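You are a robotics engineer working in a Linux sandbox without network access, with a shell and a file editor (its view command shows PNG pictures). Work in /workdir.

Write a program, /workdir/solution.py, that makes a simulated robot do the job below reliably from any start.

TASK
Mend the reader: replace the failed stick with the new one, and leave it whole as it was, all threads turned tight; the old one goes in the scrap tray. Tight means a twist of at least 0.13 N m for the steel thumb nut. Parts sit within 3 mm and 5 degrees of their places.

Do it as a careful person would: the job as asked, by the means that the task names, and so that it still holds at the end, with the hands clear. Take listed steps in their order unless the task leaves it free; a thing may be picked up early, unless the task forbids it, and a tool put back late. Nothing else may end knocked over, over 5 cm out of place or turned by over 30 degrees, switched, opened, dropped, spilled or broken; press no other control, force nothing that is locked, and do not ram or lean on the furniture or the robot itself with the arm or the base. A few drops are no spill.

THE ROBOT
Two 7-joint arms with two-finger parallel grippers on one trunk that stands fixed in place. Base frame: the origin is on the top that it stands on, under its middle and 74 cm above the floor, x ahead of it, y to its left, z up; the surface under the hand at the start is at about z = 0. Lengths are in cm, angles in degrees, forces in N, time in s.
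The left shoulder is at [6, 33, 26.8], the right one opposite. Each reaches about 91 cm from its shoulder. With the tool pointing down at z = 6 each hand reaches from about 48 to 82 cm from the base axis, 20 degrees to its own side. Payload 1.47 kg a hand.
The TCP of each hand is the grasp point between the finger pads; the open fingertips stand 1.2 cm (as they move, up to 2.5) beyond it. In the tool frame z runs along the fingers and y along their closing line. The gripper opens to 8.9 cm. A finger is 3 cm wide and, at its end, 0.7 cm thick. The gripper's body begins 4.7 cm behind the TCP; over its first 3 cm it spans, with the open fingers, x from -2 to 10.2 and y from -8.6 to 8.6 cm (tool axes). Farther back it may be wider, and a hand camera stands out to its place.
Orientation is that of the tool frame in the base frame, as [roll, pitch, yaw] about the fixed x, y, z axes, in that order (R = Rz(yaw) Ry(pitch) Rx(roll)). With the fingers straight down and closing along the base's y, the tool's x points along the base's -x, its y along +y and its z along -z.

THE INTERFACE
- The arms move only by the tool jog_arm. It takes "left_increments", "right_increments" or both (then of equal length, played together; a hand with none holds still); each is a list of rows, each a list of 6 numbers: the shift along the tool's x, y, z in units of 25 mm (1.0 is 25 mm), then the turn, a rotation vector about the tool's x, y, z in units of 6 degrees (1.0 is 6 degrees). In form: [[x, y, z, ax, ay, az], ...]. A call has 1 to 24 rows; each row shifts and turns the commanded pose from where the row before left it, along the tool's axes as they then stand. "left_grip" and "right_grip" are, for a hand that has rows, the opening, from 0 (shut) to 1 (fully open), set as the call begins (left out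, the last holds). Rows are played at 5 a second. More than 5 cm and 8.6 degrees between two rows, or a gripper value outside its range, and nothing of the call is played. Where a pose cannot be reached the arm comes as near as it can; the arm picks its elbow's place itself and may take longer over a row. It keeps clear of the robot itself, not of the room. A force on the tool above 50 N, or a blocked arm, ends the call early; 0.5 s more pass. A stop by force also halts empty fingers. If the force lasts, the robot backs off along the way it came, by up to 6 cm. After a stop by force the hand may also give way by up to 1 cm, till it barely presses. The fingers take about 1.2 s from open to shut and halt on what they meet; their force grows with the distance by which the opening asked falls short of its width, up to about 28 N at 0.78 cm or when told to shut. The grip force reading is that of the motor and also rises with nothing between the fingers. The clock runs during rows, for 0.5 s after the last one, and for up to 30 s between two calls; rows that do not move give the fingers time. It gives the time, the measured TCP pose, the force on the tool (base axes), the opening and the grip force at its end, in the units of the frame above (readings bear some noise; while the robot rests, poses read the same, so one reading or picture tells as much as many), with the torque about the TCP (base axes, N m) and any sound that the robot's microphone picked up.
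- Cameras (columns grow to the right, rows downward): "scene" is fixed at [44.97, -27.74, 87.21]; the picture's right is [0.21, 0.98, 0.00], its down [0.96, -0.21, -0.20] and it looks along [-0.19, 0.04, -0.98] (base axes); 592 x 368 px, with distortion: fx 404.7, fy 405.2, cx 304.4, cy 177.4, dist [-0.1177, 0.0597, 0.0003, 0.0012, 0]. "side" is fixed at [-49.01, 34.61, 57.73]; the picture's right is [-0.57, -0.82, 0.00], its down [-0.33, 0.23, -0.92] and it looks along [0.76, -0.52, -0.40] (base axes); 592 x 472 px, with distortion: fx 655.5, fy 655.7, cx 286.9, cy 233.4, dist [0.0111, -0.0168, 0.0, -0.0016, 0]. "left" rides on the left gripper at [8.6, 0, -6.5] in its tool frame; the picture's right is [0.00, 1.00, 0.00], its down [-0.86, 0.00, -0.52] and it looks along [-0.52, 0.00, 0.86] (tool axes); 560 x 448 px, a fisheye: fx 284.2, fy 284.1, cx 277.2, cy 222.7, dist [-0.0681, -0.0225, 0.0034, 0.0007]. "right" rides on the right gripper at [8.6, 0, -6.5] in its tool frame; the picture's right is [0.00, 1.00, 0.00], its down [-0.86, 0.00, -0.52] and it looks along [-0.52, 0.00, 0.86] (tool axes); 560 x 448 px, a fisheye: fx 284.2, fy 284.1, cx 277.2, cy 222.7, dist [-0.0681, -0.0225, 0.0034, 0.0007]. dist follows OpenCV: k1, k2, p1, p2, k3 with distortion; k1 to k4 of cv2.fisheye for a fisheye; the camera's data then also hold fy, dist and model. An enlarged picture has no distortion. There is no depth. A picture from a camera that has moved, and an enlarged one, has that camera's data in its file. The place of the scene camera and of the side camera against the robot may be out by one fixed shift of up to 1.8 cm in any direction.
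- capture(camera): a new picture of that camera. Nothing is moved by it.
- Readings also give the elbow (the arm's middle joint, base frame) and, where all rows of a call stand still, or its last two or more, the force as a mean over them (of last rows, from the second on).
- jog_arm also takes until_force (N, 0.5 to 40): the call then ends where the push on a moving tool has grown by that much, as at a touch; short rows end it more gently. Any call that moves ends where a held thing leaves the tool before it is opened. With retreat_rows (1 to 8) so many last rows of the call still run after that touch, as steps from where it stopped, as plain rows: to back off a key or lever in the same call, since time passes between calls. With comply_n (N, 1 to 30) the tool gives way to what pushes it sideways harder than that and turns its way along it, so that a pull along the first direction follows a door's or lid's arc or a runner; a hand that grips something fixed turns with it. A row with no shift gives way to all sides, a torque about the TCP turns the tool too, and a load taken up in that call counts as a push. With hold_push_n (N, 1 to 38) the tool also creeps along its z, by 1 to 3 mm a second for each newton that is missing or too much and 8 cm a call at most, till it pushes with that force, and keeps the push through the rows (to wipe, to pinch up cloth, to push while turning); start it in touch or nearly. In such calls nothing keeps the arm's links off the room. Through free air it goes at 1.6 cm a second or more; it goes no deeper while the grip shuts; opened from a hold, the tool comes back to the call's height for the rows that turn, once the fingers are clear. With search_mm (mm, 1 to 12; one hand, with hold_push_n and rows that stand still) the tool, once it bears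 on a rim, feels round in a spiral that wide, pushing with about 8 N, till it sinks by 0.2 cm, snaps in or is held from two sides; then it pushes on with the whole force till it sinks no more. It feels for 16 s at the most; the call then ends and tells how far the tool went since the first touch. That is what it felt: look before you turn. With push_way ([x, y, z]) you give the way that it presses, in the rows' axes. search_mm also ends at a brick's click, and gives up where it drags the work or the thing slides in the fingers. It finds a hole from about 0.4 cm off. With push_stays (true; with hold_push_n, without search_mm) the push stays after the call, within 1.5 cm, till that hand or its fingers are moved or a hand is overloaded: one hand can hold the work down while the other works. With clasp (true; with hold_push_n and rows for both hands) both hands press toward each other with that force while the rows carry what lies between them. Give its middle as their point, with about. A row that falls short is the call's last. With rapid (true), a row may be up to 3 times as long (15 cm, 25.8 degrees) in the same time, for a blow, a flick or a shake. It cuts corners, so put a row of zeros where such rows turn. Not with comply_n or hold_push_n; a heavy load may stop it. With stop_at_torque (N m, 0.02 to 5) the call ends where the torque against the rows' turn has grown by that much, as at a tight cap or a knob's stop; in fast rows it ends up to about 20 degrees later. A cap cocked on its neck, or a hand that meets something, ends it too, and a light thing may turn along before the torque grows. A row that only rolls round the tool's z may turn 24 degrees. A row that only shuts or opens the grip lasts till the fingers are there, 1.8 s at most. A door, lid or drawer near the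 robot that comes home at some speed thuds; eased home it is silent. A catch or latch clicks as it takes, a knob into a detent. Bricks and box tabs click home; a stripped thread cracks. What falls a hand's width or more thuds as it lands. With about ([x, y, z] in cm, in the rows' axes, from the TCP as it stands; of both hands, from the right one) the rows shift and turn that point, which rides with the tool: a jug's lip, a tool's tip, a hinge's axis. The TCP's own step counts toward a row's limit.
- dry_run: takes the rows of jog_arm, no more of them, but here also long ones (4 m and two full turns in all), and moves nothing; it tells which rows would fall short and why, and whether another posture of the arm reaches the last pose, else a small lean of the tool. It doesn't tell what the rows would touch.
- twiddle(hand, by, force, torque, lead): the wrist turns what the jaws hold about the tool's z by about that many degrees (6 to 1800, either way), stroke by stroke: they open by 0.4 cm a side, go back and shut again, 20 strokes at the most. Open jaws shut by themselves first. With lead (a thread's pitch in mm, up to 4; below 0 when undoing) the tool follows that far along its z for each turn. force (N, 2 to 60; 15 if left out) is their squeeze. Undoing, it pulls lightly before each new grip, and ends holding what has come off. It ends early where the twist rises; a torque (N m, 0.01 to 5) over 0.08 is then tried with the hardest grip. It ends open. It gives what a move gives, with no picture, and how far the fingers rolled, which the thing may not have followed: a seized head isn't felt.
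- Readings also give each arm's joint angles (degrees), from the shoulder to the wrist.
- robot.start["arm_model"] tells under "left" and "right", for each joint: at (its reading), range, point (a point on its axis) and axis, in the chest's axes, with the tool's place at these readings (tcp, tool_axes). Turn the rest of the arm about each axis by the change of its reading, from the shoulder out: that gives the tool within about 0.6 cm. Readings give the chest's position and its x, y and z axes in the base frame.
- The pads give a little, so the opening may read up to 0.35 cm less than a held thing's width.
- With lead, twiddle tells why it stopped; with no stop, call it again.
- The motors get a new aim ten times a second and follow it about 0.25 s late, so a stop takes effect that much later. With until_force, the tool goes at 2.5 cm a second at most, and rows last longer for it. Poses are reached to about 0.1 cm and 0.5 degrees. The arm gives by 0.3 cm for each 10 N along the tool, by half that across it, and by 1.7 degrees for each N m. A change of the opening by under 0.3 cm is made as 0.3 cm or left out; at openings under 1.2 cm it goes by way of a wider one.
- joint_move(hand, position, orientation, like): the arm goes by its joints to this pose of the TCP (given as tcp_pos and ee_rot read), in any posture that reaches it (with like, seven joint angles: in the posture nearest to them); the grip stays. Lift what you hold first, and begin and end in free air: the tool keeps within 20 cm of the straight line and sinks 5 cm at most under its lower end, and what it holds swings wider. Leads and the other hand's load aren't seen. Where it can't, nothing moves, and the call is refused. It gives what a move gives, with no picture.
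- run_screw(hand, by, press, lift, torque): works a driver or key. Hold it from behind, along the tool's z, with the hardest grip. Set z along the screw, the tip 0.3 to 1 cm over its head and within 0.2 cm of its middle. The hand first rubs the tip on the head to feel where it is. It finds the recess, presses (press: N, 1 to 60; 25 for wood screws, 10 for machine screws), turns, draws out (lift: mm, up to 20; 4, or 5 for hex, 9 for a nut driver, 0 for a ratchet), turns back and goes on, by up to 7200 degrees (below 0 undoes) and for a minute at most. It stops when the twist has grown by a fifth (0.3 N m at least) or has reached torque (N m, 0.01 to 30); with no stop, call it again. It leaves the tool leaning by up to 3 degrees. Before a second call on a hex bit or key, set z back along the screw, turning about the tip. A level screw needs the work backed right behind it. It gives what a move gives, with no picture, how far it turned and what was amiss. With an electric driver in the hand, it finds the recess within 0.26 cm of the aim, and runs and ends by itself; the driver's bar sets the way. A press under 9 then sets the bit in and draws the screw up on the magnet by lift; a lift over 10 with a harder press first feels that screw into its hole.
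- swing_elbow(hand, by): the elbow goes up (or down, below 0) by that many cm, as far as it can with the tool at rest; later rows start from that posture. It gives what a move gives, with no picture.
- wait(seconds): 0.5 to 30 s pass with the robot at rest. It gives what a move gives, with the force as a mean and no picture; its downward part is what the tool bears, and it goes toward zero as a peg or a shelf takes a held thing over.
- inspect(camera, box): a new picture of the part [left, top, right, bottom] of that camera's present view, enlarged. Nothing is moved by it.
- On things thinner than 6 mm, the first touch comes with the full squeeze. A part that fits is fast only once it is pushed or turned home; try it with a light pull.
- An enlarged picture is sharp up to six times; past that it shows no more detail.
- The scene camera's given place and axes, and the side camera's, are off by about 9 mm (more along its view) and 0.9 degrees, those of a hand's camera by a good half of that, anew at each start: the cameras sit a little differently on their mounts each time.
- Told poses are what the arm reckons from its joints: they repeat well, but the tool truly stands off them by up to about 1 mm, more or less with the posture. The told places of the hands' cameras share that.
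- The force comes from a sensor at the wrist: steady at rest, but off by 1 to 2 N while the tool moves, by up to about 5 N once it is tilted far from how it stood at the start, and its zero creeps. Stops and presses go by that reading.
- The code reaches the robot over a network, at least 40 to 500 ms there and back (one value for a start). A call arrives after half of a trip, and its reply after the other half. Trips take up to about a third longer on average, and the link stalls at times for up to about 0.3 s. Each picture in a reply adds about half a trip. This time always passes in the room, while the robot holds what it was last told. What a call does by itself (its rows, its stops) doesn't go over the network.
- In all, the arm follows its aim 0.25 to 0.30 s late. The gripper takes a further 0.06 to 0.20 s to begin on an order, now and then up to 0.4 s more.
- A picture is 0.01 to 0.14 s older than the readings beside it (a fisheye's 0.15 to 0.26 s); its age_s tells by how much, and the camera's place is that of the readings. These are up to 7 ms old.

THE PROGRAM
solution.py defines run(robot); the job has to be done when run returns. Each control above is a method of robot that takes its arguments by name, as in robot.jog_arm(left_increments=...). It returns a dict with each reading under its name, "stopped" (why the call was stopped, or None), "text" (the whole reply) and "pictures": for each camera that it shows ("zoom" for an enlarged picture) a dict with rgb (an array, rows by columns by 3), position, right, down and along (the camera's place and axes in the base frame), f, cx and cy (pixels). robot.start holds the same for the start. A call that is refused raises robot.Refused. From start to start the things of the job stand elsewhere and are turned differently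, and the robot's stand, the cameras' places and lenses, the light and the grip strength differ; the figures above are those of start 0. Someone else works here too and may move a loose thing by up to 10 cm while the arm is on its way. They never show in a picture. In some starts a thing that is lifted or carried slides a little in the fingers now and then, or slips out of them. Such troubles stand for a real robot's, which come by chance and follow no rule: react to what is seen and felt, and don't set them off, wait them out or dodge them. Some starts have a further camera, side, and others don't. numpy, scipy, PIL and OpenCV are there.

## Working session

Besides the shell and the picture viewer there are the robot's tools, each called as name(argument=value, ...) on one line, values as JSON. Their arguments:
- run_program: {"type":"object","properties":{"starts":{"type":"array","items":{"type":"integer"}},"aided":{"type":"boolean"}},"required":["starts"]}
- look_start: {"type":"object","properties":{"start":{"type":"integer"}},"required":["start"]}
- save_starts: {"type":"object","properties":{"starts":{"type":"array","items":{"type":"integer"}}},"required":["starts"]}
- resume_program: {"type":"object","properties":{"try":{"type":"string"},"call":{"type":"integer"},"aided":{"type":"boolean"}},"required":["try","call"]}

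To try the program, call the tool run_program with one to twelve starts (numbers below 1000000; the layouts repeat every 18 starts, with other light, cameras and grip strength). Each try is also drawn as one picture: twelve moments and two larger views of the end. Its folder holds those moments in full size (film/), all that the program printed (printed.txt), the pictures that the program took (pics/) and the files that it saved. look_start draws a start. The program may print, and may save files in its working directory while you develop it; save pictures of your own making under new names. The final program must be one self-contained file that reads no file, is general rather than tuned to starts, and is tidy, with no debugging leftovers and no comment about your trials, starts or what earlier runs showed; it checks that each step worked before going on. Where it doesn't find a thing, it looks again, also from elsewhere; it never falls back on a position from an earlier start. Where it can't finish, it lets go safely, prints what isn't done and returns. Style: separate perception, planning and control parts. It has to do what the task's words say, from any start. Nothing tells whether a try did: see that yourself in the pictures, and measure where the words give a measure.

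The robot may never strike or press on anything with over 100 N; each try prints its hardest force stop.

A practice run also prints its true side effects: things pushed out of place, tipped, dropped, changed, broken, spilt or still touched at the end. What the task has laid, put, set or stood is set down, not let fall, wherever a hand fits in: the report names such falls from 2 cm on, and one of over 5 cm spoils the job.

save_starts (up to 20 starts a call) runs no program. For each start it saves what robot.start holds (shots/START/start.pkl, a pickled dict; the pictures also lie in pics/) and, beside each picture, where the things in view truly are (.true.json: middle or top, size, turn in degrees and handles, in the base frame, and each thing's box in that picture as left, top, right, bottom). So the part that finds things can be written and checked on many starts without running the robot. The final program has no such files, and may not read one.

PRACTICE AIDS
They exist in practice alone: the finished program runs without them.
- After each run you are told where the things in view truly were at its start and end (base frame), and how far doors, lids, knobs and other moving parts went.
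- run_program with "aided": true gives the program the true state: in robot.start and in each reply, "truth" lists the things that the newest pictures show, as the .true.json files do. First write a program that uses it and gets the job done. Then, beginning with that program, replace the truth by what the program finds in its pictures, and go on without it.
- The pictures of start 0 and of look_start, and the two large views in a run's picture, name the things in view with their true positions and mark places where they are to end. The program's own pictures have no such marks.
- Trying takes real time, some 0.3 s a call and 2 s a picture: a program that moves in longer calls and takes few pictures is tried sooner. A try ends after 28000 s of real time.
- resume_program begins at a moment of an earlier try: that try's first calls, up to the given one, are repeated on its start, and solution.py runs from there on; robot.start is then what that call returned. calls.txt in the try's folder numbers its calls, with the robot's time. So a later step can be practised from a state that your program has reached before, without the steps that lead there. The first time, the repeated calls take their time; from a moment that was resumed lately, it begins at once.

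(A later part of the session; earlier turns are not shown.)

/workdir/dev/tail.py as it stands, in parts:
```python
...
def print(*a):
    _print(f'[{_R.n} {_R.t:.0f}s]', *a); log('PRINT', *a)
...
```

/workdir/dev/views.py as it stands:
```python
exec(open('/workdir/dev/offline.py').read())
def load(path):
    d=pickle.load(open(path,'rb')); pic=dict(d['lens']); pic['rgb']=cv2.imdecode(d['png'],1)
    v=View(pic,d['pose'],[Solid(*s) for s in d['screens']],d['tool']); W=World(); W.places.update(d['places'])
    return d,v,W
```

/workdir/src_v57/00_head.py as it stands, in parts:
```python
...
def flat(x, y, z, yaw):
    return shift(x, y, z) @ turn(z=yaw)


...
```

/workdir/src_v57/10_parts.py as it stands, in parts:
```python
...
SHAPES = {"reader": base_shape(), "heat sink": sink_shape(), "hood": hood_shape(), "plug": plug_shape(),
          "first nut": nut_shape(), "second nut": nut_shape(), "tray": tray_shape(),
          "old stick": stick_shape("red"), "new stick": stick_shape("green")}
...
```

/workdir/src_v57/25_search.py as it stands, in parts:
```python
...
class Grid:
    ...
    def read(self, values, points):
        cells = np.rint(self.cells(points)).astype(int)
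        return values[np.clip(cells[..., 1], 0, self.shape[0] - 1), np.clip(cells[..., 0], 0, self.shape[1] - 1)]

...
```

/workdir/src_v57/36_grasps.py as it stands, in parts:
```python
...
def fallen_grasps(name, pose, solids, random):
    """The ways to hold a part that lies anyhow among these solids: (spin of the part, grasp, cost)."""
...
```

```bash
cd /workdir && cat src/27_world.py | sed -n 1,70p; cat src/50_job.py
```

```text
Place = collections.namedtuple("Place", "parent offset cost", defaults=[0.0])    # where a part may be put


class World:
    """Where everything is.  Each thing stands on the table or rides on another thing or a hand."""

    def __init__(self):
        self.places = {}

    def put(self, name, pose, parent=None):
        """Notes a thing's pose, given in its parent's frame if it has one."""
        self.places[name] = parent, pose

    def move(self, name, pose):
        """Notes a thing's pose in the base frame; it keeps its parent."""
        parent = self.parent(name)
        self.put(name, pose if parent is None else inverse(self.pose(parent)) @ pose, parent)

    def at(self, place):
        parent, offset = place[:2]
        return offset if parent is None else self.pose(parent) @ offset

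    def pose(self, name):
        return self.at(self.places[name])

    def knows(self, name):
        return name in self.places and (self.parent(name) is None or self.knows(self.parent(name)))

    def parent(self, name):
        return self.places[name][0]

    def offset(self, name):
        return self.places[name][1]

    def riders(self, name):
        return [rider for rider, (parent, _) in self.places.items() if parent == name]

    def root(self, name):
        parent = self.parent(name)
        return name if parent is None else self.root(parent)

    def things(self, without=()):
        return [name for name in self.places if name in SHAPES and name not in without and self.knows(name)]

    def shape(self, name):
        """A thing's shape together with all that rides on it."""
        whole = copy.deepcopy(SHAPES[name])
        for rider in self.riders(name):
            whole.add(SHAPES[rider], self.offset(rider))
        return whole

    def solids(self, without=()):
        return [solid.moved(self.pose(name)) for name in self.things(without) for solid in SHAPES[name].solids]


class Floor:
    """A map of the table from above: where it is bare and how high the other things may stand."""

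    SLOPE, SMALL_THINGS, LOW_THINGS, TALL_THINGS, WALL = 2.6, 5.5, 11.5, 27.0, 100.0
    FAR_SIDE = 41.0     # beyond the reader, from where a wall may stand; from above it looks like the table

    def __init__(self):
        self.grid = Grid((-12, -85), (80, 60), 0.4)
        self.forget()

    def forget(self):
        self.known = np.zeros(self.grid.shape, bool)
        self.clutter = np.zeros(self.grid.shape, bool)


# ======================================================================================
# The job
# ======================================================================================

class Job(Handler):
    SWING = 23.5        # how far the jaws may roll to each side beside the hood
    TIGHT, JUST_TIGHT = 0.22, 0.17      # N m, the second for jaws that slip; the task asks for 0.13 at least
    PLUG_HOLDS, STICK_HOLDS = (36, 38, 40), (25, 32, 36)    # how hard the reader is held down, from try to try

    def __init__(self, robot):
        super().__init__(robot)
        self.seats = dict(SEATS)

    def steps(self):
        first, second = NUTS
        return [("find the reader, the new stick and the tray", self.survey),
                ("take the first nut off", lambda: self.remove_nut(first)),
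                ("take the second nut off", lambda: self.remove_nut(second)),
                ("take the hood off", lambda: self.transfer("hood")),
                ("take the heat sink off", lambda: self.transfer("heat sink")),
                ("look into the reader", self.look_inside),
                ("pull the plug", self.pull_plug),
                ("put the plug aside", lambda: self.transfer("plug")),
                ("draw the old stick from its socket", self.unseat_stick),
                ("put the old stick in the tray", self.scrap_stick),
                ("lay the new stick in", self.lay_stick),
                ("push the new stick home", self.seat_stick),
                ("push the plug in", self.fit_plug),
                ("put the heat sink on", lambda: self.fit_cover("heat sink")),
                ("put the hood on", lambda: self.fit_cover("hood")),
                ("put the first nut on", lambda: self.fit_nut(first)),
                ("tighten the first nut", lambda: self.tighten(first)),
                ("put the second nut on", lambda: self.fit_nut(second)),
                ("tighten the second nut", lambda: self.tighten(second)),
                ("check the work", self.check)]

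    def seat(self, name):
        return self.world.pose("reader") @ self.seats[name]

    # ---- finding things

    def survey(self):
        world = self.world
        for name in SEATS:
            if name != "new stick":
                world.put(name, SEATS[name], "reader")
        self.discover("reader")
        self.map_table()
        for hand in HANDS[::-1]:
            self.calibrate(self.use(hand))
        self.align_overhead()
        self.discover("tray")
        self.discover("new stick")
        self.map_table()

    def look_over(self, name):
        """Looks at a thing from straight above; gives the arm that did."""
        for _ in range(4):
            pose = self.world.pose(name)
            arm = self.hover_over(place_of(pose), 12, yaw_of(pose) + np.arange(0, 360, 45))
            if self.locate(arm, name):
                return arm
        raise Failure(f"the {name} does not stay where it is seen")

    def look_inside(self):
        """Only the open reader shows at which end its socket is."""
        before = self.world.pose("reader")
        self.look_over("reader")
        if apart(before, self.world.pose("reader"))[1] > 90:
            for name in ("heat sink", "hood", *NUTS):
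                self.seats[name] = turn(z=180) @ self.seats[name]

    # ---- nuts

    def grab_nut(self, nut, way):
        """Puts open jaws round a nut, rolled back for a stroke; gives the arm and that pose."""
        for _ in range(3):
            arm, grasp = self.reach_for(nut, swing=self.SWING)
            start = self.seat(nut) @ grasp @ turn(z=-way * self.SWING)
            if self.come_down(arm, start):
                return arm, start
            arm.rise(self.HOVER)
        raise Failure(f"the fingers can't get round the {nut}")

    def stroke(self, arm, way, firm, **options):
        """Shuts the jaws and rolls them through one stroke, a firm one slowly; way 1 tightens and -1 undoes."""
        rows, squeeze = (12, 1.0) if firm else (2, 0.4)
        roll = [0, 0, 0, 0, 0, way * 2 * self.SWING / rows]
        stopped = arm.jog([STILL] + [roll] * rows, NUT_GRASP.width - squeeze, **options)
        if abs(arm.opening - NUT_GRASP.width) > 0.3:
            raise Failure("the nut is not between the fingers")
        return stopped

    def swing_back(self, arm, start):
        roll = np.clip(between(arm.aim, start)[5] / 2, -24, 24)
        arm.jog([STILL] + [[0, 0, 0, 0, 0, roll]] * 2, NUT_GRASP.width + 0.6)

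    def loosen(self, arm, start):
        """Undoes a nut in firm strokes until one meets no more twist; tells whether that came about."""
        for _ in range(5):
            self.stroke(arm, -1, firm=True)
            self.swing_back(arm, start)
            stopped = self.stroke(arm, -1, firm=True, stop_at_torque=self.JUST_TIGHT)
            self.swing_back(arm, start)
            if not stopped:
                return True
        return False

    def unscrew(self, nut):
        arm, start = self.grab_nut(nut, -1)
        if not self.loosen(arm, start):
            raise Failure(f"the {nut} is too tight for the fingers")
        for count in range(3, 80):
            self.stroke(arm, -1, firm=False)
            if count >= 42 and count % 3 == 0 and self.light_pull(arm) < 1.6:
                arm.grip(NUT_GRASP.opening)
                arm.rise(self.HOVER)
                self.world.put(nut, raised(self.seats[nut], THREAD_LENGTH), "reader")
                return
            self.swing_back(arm, start)
        raise Failure(f"the {nut} does not come off its thread")

    def remove_nut(self, nut):
        if self.world.parent(nut) == "reader":
            self.unscrew(nut)
        self.transfer(nut)

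    @staticmethod
    def light_pull(arm):
        """Pulls lightly at what the jaws hold and lets it down again; gives the force that it withstood."""
        rest, lift = arm.force, arm.step_along(UP, 0.13)
        arm.jog([lift, lift, STILL, STILL])
        pull = rest[2] - arm.force[2]
        arm.jog([-lift, -lift])
        return pull

    def fit_nut(self, nut):
        self.transfer(nut, [Place("reader", raised(self.seats[nut], THREAD_LENGTH))], self.start_nut, self.SWING)

    def start_nut(self, arm, pose):
        """Lowers a nut onto its thread.  One that is upside down, which doesn't show, sinks past the thread's start."""
        if not self.thread_on(arm, pose, STUD_TOP - pose[2, 3]):
            return False
        arm.feel(raised(arm.aim, -self.height_over(arm, pose) - THREAD_LENGTH), 5, 0.1)
        if self.height_over(arm, pose) < -0.27:
            self.turn_over(arm.load)
            self.fallen[arm.load] = []
            return False
        return self.height_over(arm, pose) < 0.18

    def run_down(self, arm, start):
        """Turns a nut until two strokes in a row have ended at the full twist; tells whether they did."""
        stops = 0
        for count in range(70):
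            twist = self.TIGHT if count < 56 else self.JUST_TIGHT
            stopped = self.stroke(arm, 1, firm=stops > 0 or not 0 < count < 40, stop_at_torque=twist)
            stops = stops + 1 if stopped and "torque" in stopped else 0
            if stops == 2:      # a stop swings the hand back a little, so a short roll forward comes last
                arm.jog([[0, 0, 0, 0, 0, min(6, 2 * self.SWING - between(start, arm.aim)[5])], STILL])
                return True
            self.swing_back(arm, start)
        return False

    def tighten(self, nut):
        for _ in range(2):
            arm, start = self.grab_nut(nut, 1)
            tight = self.run_down(arm, start)
            arm.grip(NUT_GRASP.opening)
            arm.rise(self.HOVER)
            self.world.put(nut, self.seats[nut], "reader")
            self.locate(arm, nut, self.seat(nut))
            seen = self.refit(arm, nut, (0.5, 0.5, 0, 0, 0, 0))
            if tight and seen and near(nut, self.seat(nut), self.world.pose(nut), 0.25, 4):
                return
        raise Failure(f"the {nut} does not come tight on the hood")

    # ---- covers

    def fit_cover(self, name):
        place = Place("reader", self.seats[name])
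        self.transfer(name, [place], functools.partial(self.slide_on, depth=STUD_TOP - place.offset[2, 3]))

    # ---- work with two hands

    def take_places(self, holds, works):
        """Brings one hand near a hold on the reader and the other near its work on it.

        Gives the holding arm, its tool pose, the working arm and its pose in the reader's frame.
        """
        world = self.world
        for _ in range(4):
            hand, *chosen = self.planner.choose_pair(*[[(world.pose("reader") @ pose, *rest) for pose, *rest in options]
                                                       for options in (holds, works)])
            holder, worker = self.use(hand), self.arms[other_hand(hand)]
            hold, work = holds[chosen[0]], works[chosen[1]]
            if self.stand_by(holder, *hold[:2]):
                tool = world.pose("reader") @ hold[0]
                if self.stand_by(worker, *work[:2]):
                    return holder, tool, worker, work[0]
            self.stand_back(holder, worker)
        raise Failure("the hands do not get to their places at the reader")

    def stand_by(self, arm, pose, opening):
        tool = self.world.pose("reader") @ pose
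        arm.grip(opening)
        return self.travel(arm, tool @ shift(z=-5.5), tool) and self.locate(arm, "reader")

    def stand_back(self, holder, worker):
        """Draws the free hands back along their fingers, and sends the holding one away."""
        for arm in (worker, holder):
            if not arm.at_rest and not arm.load:
                arm.move(arm.pose @ shift(z=-8), pace=1.5)
        self.rest(holder)

    def join_in(self, worker, work, grasp):
        """Grips with the second hand once the first has its hold; tells whether that went well."""
        if not self.locate(worker, "reader", self.world.pose("reader") @ work):
            return False
        tool = self.world.pose("reader") @ work
        return self.come_down(worker, tool, -tool[:3, 2]) and self.close_on(worker, grasp)

    @staticmethod
    def press_down(arm, tool, force, until_click=False):
        """Leans shut fingers on the reader until they bear this force."""
        if arm.feel(raised(tool, 0.7), 6, 0.5):
            return False
        arm.zero_force()
        arm.feel(raised(tool, -0.4), 4, 0.15)
        return arm.is_at(tool, 0.4) and arm.bear(force, until_click)

    def draw_plug(self, arm, limit):
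        """Pulls at the gripped plug until it is free, for a click may also be the stick's, and lifts it out."""
        tool = arm.pose
        for _ in range(3):
            if not arm.urge(UP, limit, 1.2):
                break
            if arm.push[2] > -3.5:
                arm.feel(raised(tool, 1.6), 8, 0.2)
                break
        is_out = arm.push[2] > -3.5 and abs(arm.opening - GRASPS["plug"].width) < 0.25
        arm.ease()
        if is_out:
            self.attach(arm, "plug", tool)

    def pull_plug(self):
        grasp = GRASPS["plug"]
        for force in self.PLUG_HOLDS:
            if self.world.parent("plug") != "reader":
                return
            holder, hold, worker, work = self.take_places(stick_presses(), plug_grasps())
            to_socket = self.world.pose("reader")[:3, 0]    # a press away from it would unseat the stick
            if self.press_down(holder, hold, force * UP - 3 * to_socket) and self.join_in(worker, work, grasp):
                self.draw_plug(worker, 0.6 * force + 5)
            holder.ease()
            is_lost = worker.opening < grasp.width - 0.25
            if not worker.load:
                worker.grip(grasp.opening)
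            self.stand_back(holder, worker)
            if is_lost:
                self.confirm(worker, "plug")
        if self.world.parent("plug") == "reader":
            raise Failure("the plug does not come out")

    def fit_plug(self):
        """Stands the plug in its hole and presses it home; without a click it has to withstand a light pull."""
        places = [Place("reader", raised(SEATS["plug"], PLUG_PROUD) @ turn(z=yaw), abs(yaw) / 40)
                  for yaw in (0, -12, 12)]
        for _ in range(3):
            self.transfer("plug", places, functools.partial(self.slide_on, depth=PIN_LENGTH - PLUG_PROUD))
            if self.press_plug() or self.plug_holds():
                return self.world.put("plug", SEATS["plug"], "reader")
        raise Failure("the plug does not go home")

    def press_plug(self):
        """Presses on the plug with shut fingers; tells whether it clicked."""
        poses, _, costs = map(np.array, zip(*plug_presses()))
        for _ in range(4):
            hand, index = self.planner.choose_visit(self.world.pose("reader") @ poses, extra=costs)
            arm = self.use(hand)
            if self.stand_by(arm, poses[index], 0.0):
                self.press_down(arm, self.world.pose("reader") @ poses[index], 39 * UP, until_click=True)
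                clicked = bool(arm.heard)
                arm.ease()
                arm.rise(self.HOVER)
                return clicked
        return False

    def plug_holds(self):
        arm, grasp = self.reach_for("plug")
        holds = (self.come_down(arm, self.world.pose("plug") @ grasp) and self.close_on(arm, GRASPS["plug"])
                 and self.light_pull(arm) > 2.5)
        arm.grip(GRASPS["plug"].opening)
        arm.rise(self.HOVER)
        return holds

    def slide_stick(self, name, way, travel, force):
        """Pushes (way 1) or pulls (-1) the stick in the bay while the other hand holds the reader down."""
        works = [(self.world.offset(name) @ shift(-0.1) @ pose, STICK_GRASP.opening, cost)
                 for pose, cost in grasps_of(name)]
        holder, hold, worker, work = self.take_places(plate_presses(), works)
        if self.press_down(holder, hold, force * UP) and self.join_in(worker, work, STICK_GRASP):
            tool, along = worker.pose, way * self.world.pose("reader")[:3, 0]
            if way > 0:
                worker.bear(4 * UP)
            if worker.urge(along, force + 3, travel) and way < 0:
                worker.ease()
                worker.feel(shift(*travel * along) @ tool, 4, 0.1)
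            worker.ease()
        worker.grip(STICK_GRASP.opening)
        holder.ease()
        self.stand_back(holder, worker)
        self.measure_stick(worker, name)

    def measure_stick(self, arm, name):
        """Looks how far the stick lies behind its seat, if need be also from other sides."""
        self.world.put(name, self.seats[name] @ shift(-STICK_TRAVEL / 2), "reader")
        for height in (None, 12, 17):
            if height:
                arm = self.hover_over(place_of(self.seat(name)), height, yaw_of(arm.pose) + np.arange(60, 301, 40))
            self.locate(arm, "reader")
            if self.refit(arm, name, (0.7, 0.15, 0, 0, 0, 1.5)):
                self.locate(arm, "reader")
                return
        raise Failure(f"the {name} is not in the bay")

    def stick_gap(self, name):
        return self.seats[name][0, 3] - self.world.offset(name)[0, 3]

    def unseat_stick(self):
        self.measure_stick(self.look_over("reader"), "old stick")
        for force in self.STICK_HOLDS:
            self.slide_stick("old stick", -1, max(STICK_TRAVEL - self.stick_gap("old stick"), 0.1), force)
            if self.stick_gap("old stick") > STICK_TRAVEL - 0.14:
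                return
        raise Failure("the old stick does not leave its socket")

    def seat_stick(self):
        for force in self.STICK_HOLDS:
            self.slide_stick("new stick", 1, self.stick_gap("new stick") + 0.6, force)
            if self.stick_gap("new stick") < 0.12:
                self.world.put("new stick", self.seats["new stick"], "reader")
                return
        raise Failure("the new stick does not go home")

    # ---- sticks

    def scrap_stick(self):
        places = [Place("tray", flat(x, 0, TRAY_FLOOR, yaw) @ shift(0.28), abs(x) / 2)
                  for x in (0, -1.2, 1.2) for yaw in (0, 180)]
        self.transfer("old stick", places, self.set_down)

    def lay_stick(self):
        place = Place("reader", SEATS["new stick"] @ shift(-STICK_TRAVEL - 0.04))
        self.transfer("new stick", [place], functools.partial(self.slide_on, depth=0.45))

    # ---- the end

    def check(self):
        """A last look at the whole reader; then the hands go away."""
        self.look_over("reader")
        self.clear_view()

    def back_off(self):
        """Takes the strain off the hands and draws them back from their work."""
        for arm in self.arms.values():
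            with contextlib.suppress(Failure):
                if not arm.at_rest:
                    arm.ease()
                    if not arm.load and arm.asked_opening < arm.opening - 0.2:
                        arm.grip(arm.opening + 1.1)
        for arm in self.arms.values():
            with contextlib.suppress(Failure):
                if arm.pose[2, 3] < 12:
                    arm.feel(raised(arm.pose, 3) if arm.load else arm.pose @ shift(z=-8), 8, 0.5)

    def attempt(self, step):
        """Does a step, and begins it anew if it fails; the third failure is final."""
        for arm in self.arms.values():
            arm.dead_ends.clear()
        for _ in range(2):
            try:
                return step()
            except Failure as trouble:
                print(f"Trouble: {trouble}; beginning the step again.")
                self.back_off()
        return step()

    def let_go(self):
        """Sets down what is still held, if need be where the hand is, and takes the hands away."""
        self.back_off()
        for arm in self.arms.values():
            with contextlib.suppress(Failure):
                if arm.load:
                    self.transfer(arm.load)
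            with contextlib.suppress(Failure):
                if arm.load:
                    arm.feel(raised(arm.pose, -arm.pose[2, 3]), 4, 0.4)
                    self.release(arm, Place(None, self.world.pose(arm.load)))
        with contextlib.suppress(Failure):
            self.clear_view()


def run(robot):
    job = Job(robot)
    steps = job.steps()
    for index, (label, step) in enumerate(steps):
        try:
            job.attempt(step)
        except Exception as trouble:    # whatever it is, the hands must let go safely
            print(f"Could not {label}: {trouble}.")
            job.let_go()
            print("Not done: " + "; ".join(label for label, _ in steps[index:]) + ".")
            return
    print("The reader is mended.")
```

```bash
cd /workdir && cat src/40_arm.py
```

```text
# ======================================================================================
# Control
# ======================================================================================

STILL, UP = np.zeros(6), np.array([0.0, 0.0, 1.0])


class Arm:
    """One arm with its gripper and camera.

    pose is where the tool is read to be.  aim is where it was told to be, which is what rows start from;
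    the two differ by the arm's give while it is strained by a push or pull.
    """

    ROW_UNITS, FULL_OPENING = np.array([2.5, 2.5, 2.5, 6, 6, 6]), 8.9
    GIVE = 0.045    # cm for each N

    def __init__(self, robot, name, world, arms):
        self.robot, self.name, self.world, self.arms = robot, name, world, arms
        self.chain = Chain(robot.start["arm_model"][name], robot.start["chest position"])
        self.camera = Camera(robot, name, doubt=3.0)
        self.at_rest = self.strained = self.bumped = False
        self.asked_opening = self.FULL_OPENING
        self.dead_ends = []     # tool poses that it failed to get to
        self.read(robot.start)
        self.aim, self.free_force = self.pose, self.force
        self.mount = inverse(self.pose) @ self.camera.first.pose

    def read(self, reply):
        self.pose = shift(*reply[f"{self.name}_tcp_pos"])
        self.pose[:3, :3] = Rotation.from_euler("xyz", reply[f"{self.name}_ee_rot"], degrees=True).as_matrix()
        self.joints = np.array(reply[f"{self.name}_joint angles"])
        self.force, self.torque = np.array(reply[f"{self.name}_force"]), np.array(reply[f"{self.name}_wrist_torque"])
        self.opening = reply[f"{self.name}_grip_width"]
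        self.heard = reply.get("heard")
        self.world.put(self.name, self.pose)

    @property
    def load(self):
        """The name of the part in the fingers, if any."""
        return next(iter(self.world.riders(self.name)), None)

    def call(self, control, **arguments):
        try:
            reply = getattr(self.robot, control)(**arguments)
        except self.robot.Refused as refusal:
            raise Failure(f"the robot refused a move ({refusal})") from refusal
        for arm in self.arms.values():
            arm.read(reply)
            if reply["stopped"] and arm.strained:       # a stop gives both arms a new aim
                arm.aim = shift(*-self.GIVE * arm.push) @ arm.pose
        return reply["stopped"]

    def jog(self, steps, opening=None, **options):
        """Plays steps along the tool's axes; gives the reason if they were cut short."""
        options[f"{self.name}_increments"] = (np.array(steps) / self.ROW_UNITS).tolist()
        if opening is not None:
            self.asked_opening = opening
            options[f"{self.name}_grip"] = float(np.clip(opening / self.FULL_OPENING, 0, 1))
        stopped = self.call("jog_arm", **options)
        self.track(functools.reduce(nudge, steps, self.aim), stopped)
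        return stopped

    def track(self, aim, stopped):
        """Notes the aim after a move.  The tool stands a little off it by chance, so readings count in part."""
        if self.strained:
            self.aim = self.aim if stopped else aim
        elif not stopped and self.is_at(aim, 0.16, 0.8):
            self.aim = nudge(aim, 0.3 * between(aim, self.pose))
        else:
            self.aim = self.pose
        self.feel_load(stopped)

    def feel_load(self, stopped):
        """Raises Dropped if the fingers have closed where the load was."""
        name = self.load
        if name and stopped:
            self.call("wait", seconds=0.6)
        if name and abs(self.opening - GRASPS[name].width) > 0.4:
            self.world.put(name, levelled(self.world.pose(name)))
            self.strained = False
            self.grip(GRASPS[name].opening)
            raise Dropped(f"the {name} slipped out of the fingers")

    def grip(self, opening):
        self.jog([STILL], opening)

    def glide(self, poses, pace=3.5, opening=None, **options):
        """Goes straight through the poses at so many cm a row; a pose given twice is a short halt."""
        steps, here = [], self.aim
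        for pose in poses:
            distance, angle = apart(here, pose)
            count = int(max(distance / pace, angle / 7.5)) + 1
            way, rotation = (place_of(pose) - place_of(here)) / count, between(here, pose)[3:] / count
            for _ in range(count):
                steps.append(np.r_[way @ here[:3, :3], rotation])
                here = nudge(here, steps[-1])
        steps.append(STILL)
        for first in range(0, len(steps), 24):
            goal = functools.reduce(nudge, steps[first:first + 24], self.aim)
            stopped = self.jog(steps[first:first + 24], opening, **options)
            if stopped or not self.is_at(goal, 1.5, 5):
                return stopped
        return None

    def is_at(self, pose, distance=0.6, angle=2.5):
        return bool(np.all(np.less(apart(self.pose, pose), (distance, angle))))

    def move(self, *poses, pace=3.5):
        """Goes through free air."""
        stopped = self.glide(poses, pace)
        if stopped:
            raise Failure(f"the {self.name} arm was stopped ({stopped})")
        if not self.is_at(poses[-1], 1.5, 5):
            self.dead_ends.append(poses[-1])
            raise Unreachable(f"the {self.name} arm falls short")

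    def settle(self, pose):
        """Goes to a nearby pose and makes up for the small errors of the move."""
        for _ in range(3):
            if np.any(np.greater(apart(self.aim, pose), (0.035, 0.25))):
                self.move(pose, pace=1.5)

    def feel(self, pose, force, pace):
        """Goes toward a pose until it touches something; tells whether it did."""
        touched = self.glide([pose], pace, until_force=force) is not None
        if not touched and not self.is_at(pose, 0.25 + self.GIVE * force):
            self.dead_ends.append(pose)
        return touched

    def rise(self, height, pace=1.5):
        self.move(raised(self.aim, height), pace=pace)

    @property
    def is_aloft(self):
        return self.pose[2, 3] > Planner.SAFE_HEIGHT - 2

    def jump(self, pose, posture):
        """Goes by the joints, which can change the arm's posture; tells whether the robot found a way."""
        if not self.is_aloft:   # such a move swings wide
            return False
        angles = Rotation.from_matrix(pose[:3, :3]).as_euler("xyz", degrees=True)
        try:
            stopped = self.call("joint_move", hand=self.name, position=place_of(pose).tolist(),
                                orientation=angles.tolist(), like=np.asarray(posture).tolist())
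        except Failure:
            return False
        self.track(pose, stopped)
        return not stopped

    def step_along(self, way, length):
        return np.r_[length * way @ self.pose[:3, :3], 0, 0, 0]

    @property
    def push(self):
        """The force on the tool, less what was read when it was last known to be free."""
        return self.force - self.free_force

    def zero_force(self):
        self.free_force = self.force

    def urge(self, way, limit, travel):
        """Pushes or pulls bit by bit and gives way sideways; true once it clicks or has come so far with ease."""
        start, bearing, self.strained = place_of(self.pose), self.push, True
        for _ in range(30):
            sideways = np.cross(way, np.cross(self.push - bearing, way))
            stopped = self.jog([self.step_along(way + sideways / 6, 0.07)] * 2 + [STILL])
            resistance = -self.push @ way
            if self.heard:
                return True
            if stopped or resistance > limit or (place_of(self.pose) - start) @ way > travel:
                return not stopped and resistance < 4
        return False

    def bear(self, force, until_click=False):
        """Leans on what it touches; true once the tool bears this force, or at a click that is awaited."""
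        start, self.strained = place_of(self.pose), True
        for _ in range(16):
            surplus = self.push - force
            if np.linalg.norm(surplus) < 2.5 or (until_click and self.heard):
                return True
            step = self.step_along(unit(surplus), min(0.013 * np.linalg.norm(surplus), 0.14))
            if self.jog([step, step, STILL]) or np.linalg.norm(place_of(self.pose) - start) > 0.8:
                break
        return False

    def ease(self):
        """Takes the strain off the tool without moving it."""
        self.glide([self.pose], 0.3)
        self.strained = False

    def wiggle(self):
        """Circles on what it touches, pressing lightly, so that a part finds its hole."""
        pressed, self.strained = raised(self.aim, -0.2), True
        rings = np.vstack([polygon(0, 0, radius, 8) for radius in (0.15, 0.26)])
        self.glide([pressed] + [shift(x, y) @ pressed for x, y in rings] + [pressed])
        self.ease()


class Mover:
    """Brings the hands from place to place."""

    def __init__(self, robot):
        self.world, self.floor = World(), Floor()
        self.arms = {}
        self.arms.update({hand: Arm(robot, hand, self.world, self.arms) for hand in HANDS})
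        self.planner = Planner(self.arms, self.world, self.floor)

    def travel(self, arm, goal, then=None, swing=0.0):
        """Goes over all things to the goal, in a posture from which `then` can follow; true if it got there."""
        then = goal if then is None else then
        arm.at_rest = False
        for attempt in range(3):
            path, cost = self.planner.route(arm.name, goal, then, swing)
            station, posture, least = self.planner.approach(arm.name, then, swing)
            awkward = cost > least + self.planner.JUMP * (2 if arm.load else 1)
            if attempt or awkward or self.planner.misfolded(arm.name, arm.joints):
                self.regroup(arm, station, posture)
                path, _ = self.planner.route(arm.name, goal, then, swing)
            if self.follow(arm, path):
                return True
            if arm.bumped:
                break
        arm.dead_ends.append(then)
        return False

    @staticmethod
    def follow(arm, path):
        arm.bumped = not arm.is_at(path[-1], 0.15, 0.6) and bool(arm.glide(path, 2.2 if arm.load else 3.5))
        if arm.bumped:
            arm.dead_ends.append(arm.pose)
        return not arm.bumped and arm.is_at(path[-1])

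    def climb(self, arm):
        """Goes up over all things, whichever way is easiest; tells whether it got there."""
        for _ in range(4):
            station = self.planner.station(arm.name, arm.pose)
            goals = [station, lifted(arm.pose, station[2, 3])] + [station @ turn(z=roll) for roll in (-45, 45, -90, 90)]
            routes = [self.planner.route(arm.name, goal, goal) for goal in goals]
            path, _ = routes[np.argmin([cost + 0.4 * k for k, (_, cost) in enumerate(routes)])]
            if self.follow(arm, path) or arm.is_aloft:
                return True
            arm.dead_ends.append(path[-1])
        return False

    def regroup(self, arm, station, posture):
        """Goes up, and by the joints to a posture high over the table."""
        if self.climb(arm) and not arm.jump(station, posture):
            arm.jump(*self.planner.approach(arm.name, arm.pose)[:2])
            if not arm.jump(station, posture):
                self.follow(arm, self.planner.route(arm.name, station, station)[0])
                arm.jump(station, posture)

    def rest(self, arm):
        if not arm.at_rest and not self.travel(arm, self.planner.rest_pose(arm.name)):
            raise Failure(f"the {arm.name} arm finds no way back")
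        arm.at_rest = True

    def clear_view(self):
        for arm in self.arms.values():
            self.rest(arm)

    def use(self, hand):
        """Gets the other arm out of the way."""
        self.rest(self.arms[other_hand(hand)])
        return self.arms[hand]

    def hover_over(self, place, height, azimuths=range(0, 360, 45)):
        """Brings an empty hand over a place, its camera toward one of the azimuths; gives its arm."""
        tools = [shift(*place[:2], height) @ pointing_down(azimuth) for azimuth in azimuths]
        for _ in range(3):
            hand, index = self.planner.choose_visit(tools, [hand for hand in HANDS if not self.arms[hand].load])
            if self.travel(self.use(hand), self.planner.cleared(hand, tools[index])):
                return self.arms[hand]
        raise Unreachable("no hand finds a way there")
```

```bash
cd /workdir && cat dev/t_drag.py | head -40; cat > dev/t_tray.py <<'EOF'
import numpy as np
__name__='x'
src=''.join(open(f'/workdir/src/{f}').read() for f in sorted(__import__('os').listdir('/workdir/src')) if f.endswith('.py'))
exec(src)
rnd=np.random.default_rng(0)
sol=SHAPES['tray'].solids
for yaw in (0,5,12,25,40):
    row=[]
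    for y in (0,0.1,0.2,0.35,0.6):
        try:
            o=fallen_grasps('new stick', flat(0.28,y,0.4,yaw), sol, rnd); row.append(f'{len(o):3d}/{min(c for *_,c in o):.1f}')
        except Unreachable: row.append('   -   ')
    print(yaw,*row)
EOF
python3 dev/t_tray.py
```

```text
exec(open('/workdir/dev/views.py').read())
for f in sorted(glob.glob('/workdir/src/[45]*.py')): exec(compile(open(f).read(),f,'exec'))
def restore(run,k):
    st=pickle.load(open(f'/workdir/runs/{run}/state_{k:02d}.pkl','rb'))
    class R: start=pickle.load(open(f'/workdir/runs/{run}/start.pkl','rb'))
    job=Job(R); job.world.places.update(st['places']); job.floor.__dict__.update(st['floor']); job.__dict__.update(st['extra'])
    for h,a in job.arms.items(): a.mount,a.at_rest=st['arms'][h]; a.read(st['last']); a.aim=a.pose
    return job
if __name__=='__main__':
    for run,k,name,pose in (('037_start36',12,'new stick',None),('037_start63',9,'plug',flat(18.7,-8.65,0,52)@aslant('plug',90))):
        job=restore(run,k)
        if pose is not None: job.world.put(name,pose); job.fallen[name]=[]
        def fake(arm,goal,then=None,swing=0): 
            print(arm.name,place_of(then),'lean',180-lean_of(then),job.planner.postures(arm.name,[then],job.planner.obstacles(arm.name))); raise SystemExit
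        job.travel=fake; job.use=lambda h:job.arms[h]
        for a in job.arms.values(): a.grip=lambda o:None
        s,c=job.parking.drags(name); print([(tuple(place_of(x)[:2].round(0).tolist()),round(float(y),1)) for x,y in zip(s,c)])
        t=time.time()
        try: job.drag(name)
        except SystemExit: print(time.time()-t)
0  70/2.7  15/6.1    -       -       -   
5  22/3.7  24/4.5  18/5.3   2/6.1    -   
12   8/5.7  10/5.6  12/5.6  10/5.8   6/6.3
25   6/4.1   8/5.4  10/5.1  10/4.2   8/6.4
40  18/2.1  14/2.6  10/3.1  10/5.4  14/3.2
```

```bash
cd /workdir && grep -l "too tight" runs/*/printed.txt; for r in $(grep -l "too tight" runs/*/printed.txt | xargs -n1 dirname); do echo "== $r"; cat $r/printed.txt | head -8 | cut -c1-200; n=$(grep -n "LOOSEN False" $r/log.txt | head -1 | cut -d: -f1); sed -n "$((n-32)),$((n))p" $r/log.txt | grep -v "ROUTE\|APPROACH\|TRAVEL\|CHOOSE" | cut -c1-210; done
```

```text
runs/056_start212/printed.txt
runs/056_start249/printed.txt
== runs/056_start212
== 0 [0 0s] find the reader, the new stick and the tray
== 1 [52 106s] take the first nut off
== 2 [178 328s] take the second nut off
[203 378s] Trouble: the second nut is too tight for the fingers; beginning the step again.
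== 2 [205 384s] take the second nut off
[230 433s] Trouble: the second nut is too tight for the fingers; beginning the step again.
== 2 [232 439s] take the second nut off
[257 488s] Could not take the second nut off: the second nut is too tight for the fingers.
 178  328.5 ===== 2 take the second nut off
 179  329.5   jog_a r 1 [0. 0. 0. 0. 0. 0.] grip=3.2 -> [11.91, 12.23, 7.29] [-179.9, 1.0, 13.4] F [0.1, -0.3, -0.1] T [0.03, 0.01, -0.02] w 3.19   
 180  333.1   jog_a r 14 [ 12.96  14.11  -3.1   -0.69   1.12 -60.05] -> [32.7, 9.69, 10.2] [-180.0, -0.1, 73.4] F [0.1, -0.1, 0.1] T [0.0, 0.01, -0.01] w 3.19 q [ 22  20  37 119 -16  46  -4]  
 181  333.1 RATE reader right 0.94 [30.4   2.12 -0.01] yaw 73.5 moved [-0.01  0.   -0.01 -0.09  0.01  0.02] 
 181  333.1 LOCATE True cpu 0.1
 182  335.2   jog_a r 6 [ 0.02 -0.03  2.12 -0.02 -0.12 23.45] force=6 -> [32.66, 9.75, 8.12] [-179.9, 0.0, 49.9] F [0.0, -0.4, 0.0] T [0.06, 0.0, 0.0] w 3.19   
 183  337.4   jog_a r 8 [ 0.01 -0.01  2.4  -0.06  0.01 -0.04] force=5 -> [32.64, 9.69, 5.75] [-179.9, 0.0, 49.9] F [0.1, -0.2, 0.0] T [0.02, 0.02, -0.01] w 3.19   
 183  337.4 COME_DOWN True cpu 0.0
 184  341.2   jog_a r 13 [  0.   0.   0.   0.   0. -47.] grip=1.1 -> [32.69, 9.75, 5.82] [179.8, -0.1, 96.9] F [-0.8, -0.3, 2.4] T [0.05, -0.02, -0.1] w 2.16   
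 185  342.7   jog_a r 3 [ 0.    0.    0.    0.    0.   46.93] grip=2.7 -> [32.67, 9.71, 5.71] [-179.9, 0.0, 49.8] F [0.2, -0.4, 0.0] T [0.05, 0.03, -0.01] w 2.68   
 186  344.1   jog_a r 13 [  0.   0.   0.   0.   0. -47.] torque=0.17 grip=1.1 -> [32.67, 9.7, 5.71] [-180.0, 0.0, 50.2] F [0.5, 0.0, 0.1] T [0.02, 0.02, 0.1] w 2.16   STOP stopped in row 3 (right hand): the tor
 187  345.8   jog_a r 3 [0.   0.   0.   0.   0.   0.16] grip=2.7 -> [32.67, 9.69, 5.7] [-180.0, 0.0, 49.7] F [0.1, -0.1, -0.3] T [0.02, 0.01, -0.01] w 2.68   
 188  349.4   jog_a r 13 [  0.   0.   0.   0.   0. -47.] grip=1.1 -> [32.7, 9.66, 5.69] [179.8, -0.1, 96.5] F [0.1, -0.2, 0.1] T [0.01, -0.11, -0.06] w 2.16   
 189  350.8   jog_a r 3 [ 0.    0.    0.    0.    0.   46.77] grip=2.7 -> [32.68, 9.64, 5.73] [180.0, 0.0, 49.8] F [-0.1, 0.0, 0.0] T [0.0, -0.02, -0.01] w 2.68   
 190  352.3   jog_a r 13 [  0.   0.   0.   0.   0. -47.] torque=0.17 grip=1.1 -> [32.64, 9.69, 5.75] [180.0, 0.0, 50.3] F [0.1, 0.1, 0.1] T [0.01, 0.04, 0.09] w 2.16   STOP stopped in row 3 (right hand): the to
 191  353.8   jog_a r 3 [0.   0.   0.   0.   0.   0.26] grip=2.7 -> [32.65, 9.69, 5.74] [-180.0, 0.0, 49.8] F [-0.1, 0.0, 0.2] T [0.0, -0.02, 0.0] w 2.68   
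 192  357.4   jog_a r 13 [  0.   0.   0.   0.   0. -47.] grip=1.1 -> [32.68, 9.66, 5.73] [179.8, -0.1, 96.8] F [0.2, -0.2, 0.0] T [0.0, -0.02, -0.11] w 2.16   
 193  358.8   jog_a r 3 [ 0.    0.    0.    0.    0.   46.88] grip=2.7 -> [32.6, 9.66, 5.73] [-179.9, 0.0, 49.9] F [0.3, -0.4, 0.0] T [0.04, 0.06, -0.01] w 2.68   
 194  360.4   jog_a r 13 [  0.   0.   0.   0.   0. -47.] torque=0.17 grip=1.1 -> [32.63, 9.65, 5.74] [-179.9, 0.0, 50.4] F [0.3, -0.2, 0.0] T [0.04, 0.01, 0.11] w 2.16   STOP stopped in row 3 (right hand): the 
 195  361.9   jog_a r 3 [0.   0.   0.   0.   0.   0.36] grip=2.7 -> [32.63, 9.65, 5.74] [-179.9, 0.0, 49.8] F [-0.2, -0.4, 0.1] T [0.06, -0.03, -0.01] w 2.68   
 196  365.7   jog_a r 13 [  0.   0.   0.   0.   0. -47.] grip=1.1 -> [32.71, 9.59, 5.73] [-180.0, 0.0, 96.6] F [1.8, -1.6, 0.4] T [-0.03, -0.05, -0.11] w 2.16   
 197  367.2   jog_a r 3 [ 0.    0.    0.    0.    0.   46.82] grip=2.7 -> [32.6, 9.67, 5.7] [-179.7, 0.1, 49.5] F [0.2, -0.6, 0.4] T [0.08, 0.02, -0.01] w 2.68   
 198  368.6   jog_a r 13 [  0.   0.   0.   0.   0. -47.] torque=0.17 grip=1.1 -> [32.62, 9.66, 5.7] [-179.8, 0.0, 49.9] F [0.4, 0.1, -0.1] T [0.02, 0.05, 0.09] w 2.16   STOP stopped in row 3 (right hand): the t
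 199  370.1   jog_a r 3 [ 0.    0.    0.    0.    0.   -0.14] grip=2.7 -> [32.62, 9.66, 5.69] [-179.8, 0.0, 49.9] F [0.2, -0.1, -0.2] T [0.02, 0.04, 0.0] w 2.68   
 200  373.9   jog_a r 13 [  0.   0.   0.   0.   0. -47.] grip=1.1 -> [32.63, 9.68, 5.68] [-179.9, 0.1, 96.6] F [1.0, -0.8, 0.1] T [0.02, -0.02, -0.1] w 2.16   
 201  375.3   jog_a r 3 [ 0.    0.    0.    0.    0.   46.84] grip=2.7 -> [32.61, 9.62, 5.67] [-179.6, 0.1, 49.7] F [0.2, 0.1, -0.1] T [-0.01, 0.04, 0.0] w 2.68   
 202  376.8   jog_a r 13 [  0.   0.   0.   0.   0. -47.] torque=0.17 grip=1.1 -> [32.58, 9.67, 5.66] [-179.5, 0.2, 50.8] F [-0.7, 0.7, 0.3] T [0.05, 0.0, 0.09] w 2.16   STOP stopped in row 3 (right hand): the t
 203  378.4   jog_a r 3 [0.   0.   0.   0.   0.   0.76] grip=2.7 -> [32.61, 9.64, 5.66] [-179.5, 0.2, 50.0] F [0.0, -0.1, 0.2] T [0.02, 0.01, -0.01] w 2.68   
 203  378.4 LOOSEN False cpu 0.1
== runs/056_start249
== 0 [0 0s] find the reader, the new stick and the tray
== 1 [67 131s] take the first nut off
== 2 [196 367s] take the second nut off
[223 428s] Trouble: the second nut is too tight for the fingers; beginning the step again.
== 2 [225 433s] take the second nut off
[250 484s] Trouble: the second nut is too tight for the fingers; beginning the step again.
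== 2 [252 489s] take the second nut off
[277 540s] Could not take the second nut off: the second nut is too tight for the fingers.
 198  371.9   jog_a r 14 [ -0.96 -10.96 -26.63   0.1    0.8   -0.02] -> [34.27, -22.56, 33.94] [179.7, 0.2, -73.6] F [-0.1, -0.1, 0.2] T [0.02, -0.02, -0.01] w 3.2 q [117 -32 -66 106 152 -88 -50]  
 199  376.7   joint r 1 [0. 0. 0. 0. 0. 0.] -> [35.61, -28.46, 33.96] [-179.9, -0.2, 46.7] F [-0.3, 0.2, 0.1] T [-0.03, -0.04, -0.01] w 3.2 q [ 75 -53 -40 127 -31  97  -2]  
 200  380.3   jog_a r 14 [-3.64 -2.75 23.7   0.03  0.15  0.01] -> [31.08, -29.06, 10.33] [-179.9, -0.1, 46.6] F [0.0, 0.2, 0.1] T [-0.01, 0.0, -0.01] w 3.2 q [ 65 -60 -62 164 -55  68   4]  
 201  380.3 RATE reader right 0.98 [ 25.61 -34.92   0.02] yaw 46.6 moved [-0.08  0.05  0.02  0.05  0.02 -0.02] 
 201  380.3 LOCATE True cpu 0.1
 202  382.4   jog_a r 6 [-0.05 -0.01  2.15 -0.06 -0.19 23.5 ] force=6 -> [31.09, -29.14, 8.17] [-180.0, 0.1, 23.1] F [-0.1, 0.0, 0.2] T [0.0, 0.0, 0.0] w 3.2   
 203  384.7   jog_a r 8 [ 0.01 -0.01  2.41  0.01  0.02 -0.01] force=5 -> [31.12, -29.09, 5.78] [-180.0, 0.1, 23.1] F [0.0, 0.2, 0.1] T [-0.01, 0.01, -0.02] w 3.2   
 203  384.7 COME_DOWN True cpu 0.0
 204  388.6   jog_a r 13 [  0.   0.   0.   0.   0. -47.] grip=1.1 -> [31.08, -29.12, 5.79] [-179.8, -0.1, 69.9] F [-0.5, 0.1, 0.3] T [-0.08, -0.1, -0.17] w 2.21   
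 205  390.0   jog_a r 3 [ 0.    0.    0.    0.    0.   46.92] grip=2.7 -> [31.09, -29.07, 5.78] [-180.0, 0.1, 23.1] F [0.0, 0.1, 0.3] T [-0.02, 0.0, -0.02] w 2.69   
 206  391.7   jog_a r 13 [  0.   0.   0.   0.   0. -47.] torque=0.17 grip=1.1 -> [31.09, -29.06, 5.78] [179.9, 0.1, 26.2] F [0.4, 0.4, 0.1] T [-0.07, -0.07, 0.14] w 2.12   STOP stopped in row 4 (right hand): th
 207  393.4   jog_a r 3 [0.   0.   0.   0.   0.   3.05] grip=2.7 -> [31.08, -29.07, 5.76] [179.9, 0.1, 22.6] F [0.0, 0.2, 0.2] T [-0.01, 0.01, 0.0] w 2.65   
 208  397.1   jog_a r 13 [  0.   0.   0.   0.   0. -47.] grip=1.1 -> [31.07, -29.1, 5.74] [-179.9, 0.1, 69.4] F [-1.3, -0.2, 1.0] T [0.0, -0.13, -0.13] w 2.21   
 209  398.7   jog_a r 3 [ 0.    0.    0.    0.    0.   46.66] grip=2.7 -> [31.09, -29.06, 5.81] [179.9, 0.2, 23.0] F [-0.1, -0.1, 0.2] T [0.02, -0.02, -0.01] w 2.69   
 210  400.4   jog_a r 13 [  0.   0.   0.   0.   0. -47.] torque=0.17 grip=1.1 -> [31.09, -29.06, 5.81] [179.9, 0.1, 25.7] F [0.0, -0.2, 0.1] T [0.0, -0.06, 0.1] w 2.12   STOP stopped in row 4 (right hand): the 
 211  401.8   jog_a r 3 [0.   0.   0.   0.   0.   2.55] grip=2.7 -> [31.09, -29.06, 5.8] [179.9, 0.0, 22.9] F [-0.1, -0.1, 0.2] T [0.03, -0.02, -0.01] w 2.65   
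 212  405.5   jog_a r 13 [  0.   0.   0.   0.   0. -47.] grip=1.1 -> [31.07, -29.1, 5.77] [-179.9, 0.1, 69.5] F [-0.2, 0.6, 0.2] T [0.0, -0.04, -0.19] w 2.21   
 213  406.9   jog_a r 3 [ 0.    0.    0.    0.    0.   46.75] grip=2.7 -> [31.07, -29.05, 5.76] [180.0, 0.2, 23.1] F [-0.1, -0.1, 0.3] T [0.02, -0.02, -0.01] w 2.69   
 214  408.8   jog_a r 13 [  0.   0.   0.   0.   0. -47.] torque=0.17 grip=1.1 -> [31.05, -29.05, 5.87] [179.9, 0.1, 26.5] F [0.1, 0.3, 0.4] T [-0.04, -0.04, 0.12] w 2.12   STOP stopped in row 4 (right hand): th
 215  410.5   jog_a r 3 [0.   0.   0.   0.   0.   3.35] grip=2.7 -> [31.05, -29.04, 5.87] [-180.0, 0.1, 23.0] F [-0.1, -0.1, 0.2] T [0.03, -0.02, -0.02] w 2.65   
 216  414.1   jog_a r 13 [  0.   0.   0.   0.   0. -47.] grip=1.1 -> [31.06, -29.05, 5.84] [-179.9, 0.2, 69.8] F [-0.4, 0.2, 0.2] T [0.01, 0.02, -0.21] w 2.21   
 217  415.8   jog_a r 3 [ 0.    0.    0.    0.    0.   46.87] grip=2.7 -> [31.04, -29.01, 5.84] [180.0, 0.3, 22.8] F [0.0, 0.5, 0.2] T [-0.06, 0.0, -0.02] w 2.69   
 218  417.5   jog_a r 13 [  0.   0.   0.   0.   0. -47.] torque=0.17 grip=1.1 -> [31.06, -29.04, 5.85] [179.9, 0.3, 26.7] F [0.6, 0.1, 0.3] T [-0.03, 0.02, 0.16] w 2.12   STOP stopped in row 4 (right hand): the
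 219  418.9   jog_a r 3 [0.   0.   0.   0.   0.   3.55] grip=2.7 -> [31.05, -29.04, 5.83] [179.9, 0.3, 22.9] F [-0.1, 0.1, 0.0] T [0.0, -0.01, -0.01] w 2.65   
 220  422.6   jog_a r 13 [  0.   0.   0.   0.   0. -47.] grip=1.1 -> [31.06, -29.05, 5.79] [-179.9, 0.5, 69.4] F [-0.1, -1.4, 0.3] T [-0.07, 0.04, -0.19] w 2.21   
 221  424.2   jog_a r 3 [ 0.    0.    0.    0.    0.   46.72] grip=2.7 -> [31.04, -29.02, 5.79] [-179.9, 0.5, 23.1] F [-0.3, 0.2, -0.1] T [-0.02, -0.03, -0.01] w 2.69   
 222  425.9   jog_a r 13 [  0.   0.   0.   0.   0. -47.] torque=0.17 grip=1.1 -> [31.05, -29.05, 5.79] [-180.0, 0.5, 26.5] F [0.7, 0.1, 0.4] T [-0.08, 0.0, 0.19] w 2.12   STOP stopped in row 4 (right hand): the
 223  427.6   jog_a r 3 [0.   0.   0.   0.   0.   3.35] grip=2.7 -> [31.04, -29.07, 5.76] [180.0, 0.5, 22.7] F [0.1, 0.4, 0.1] T [-0.06, 0.0, -0.01] w 2.65   
 223  427.6 LOOSEN False cpu 0.0
```

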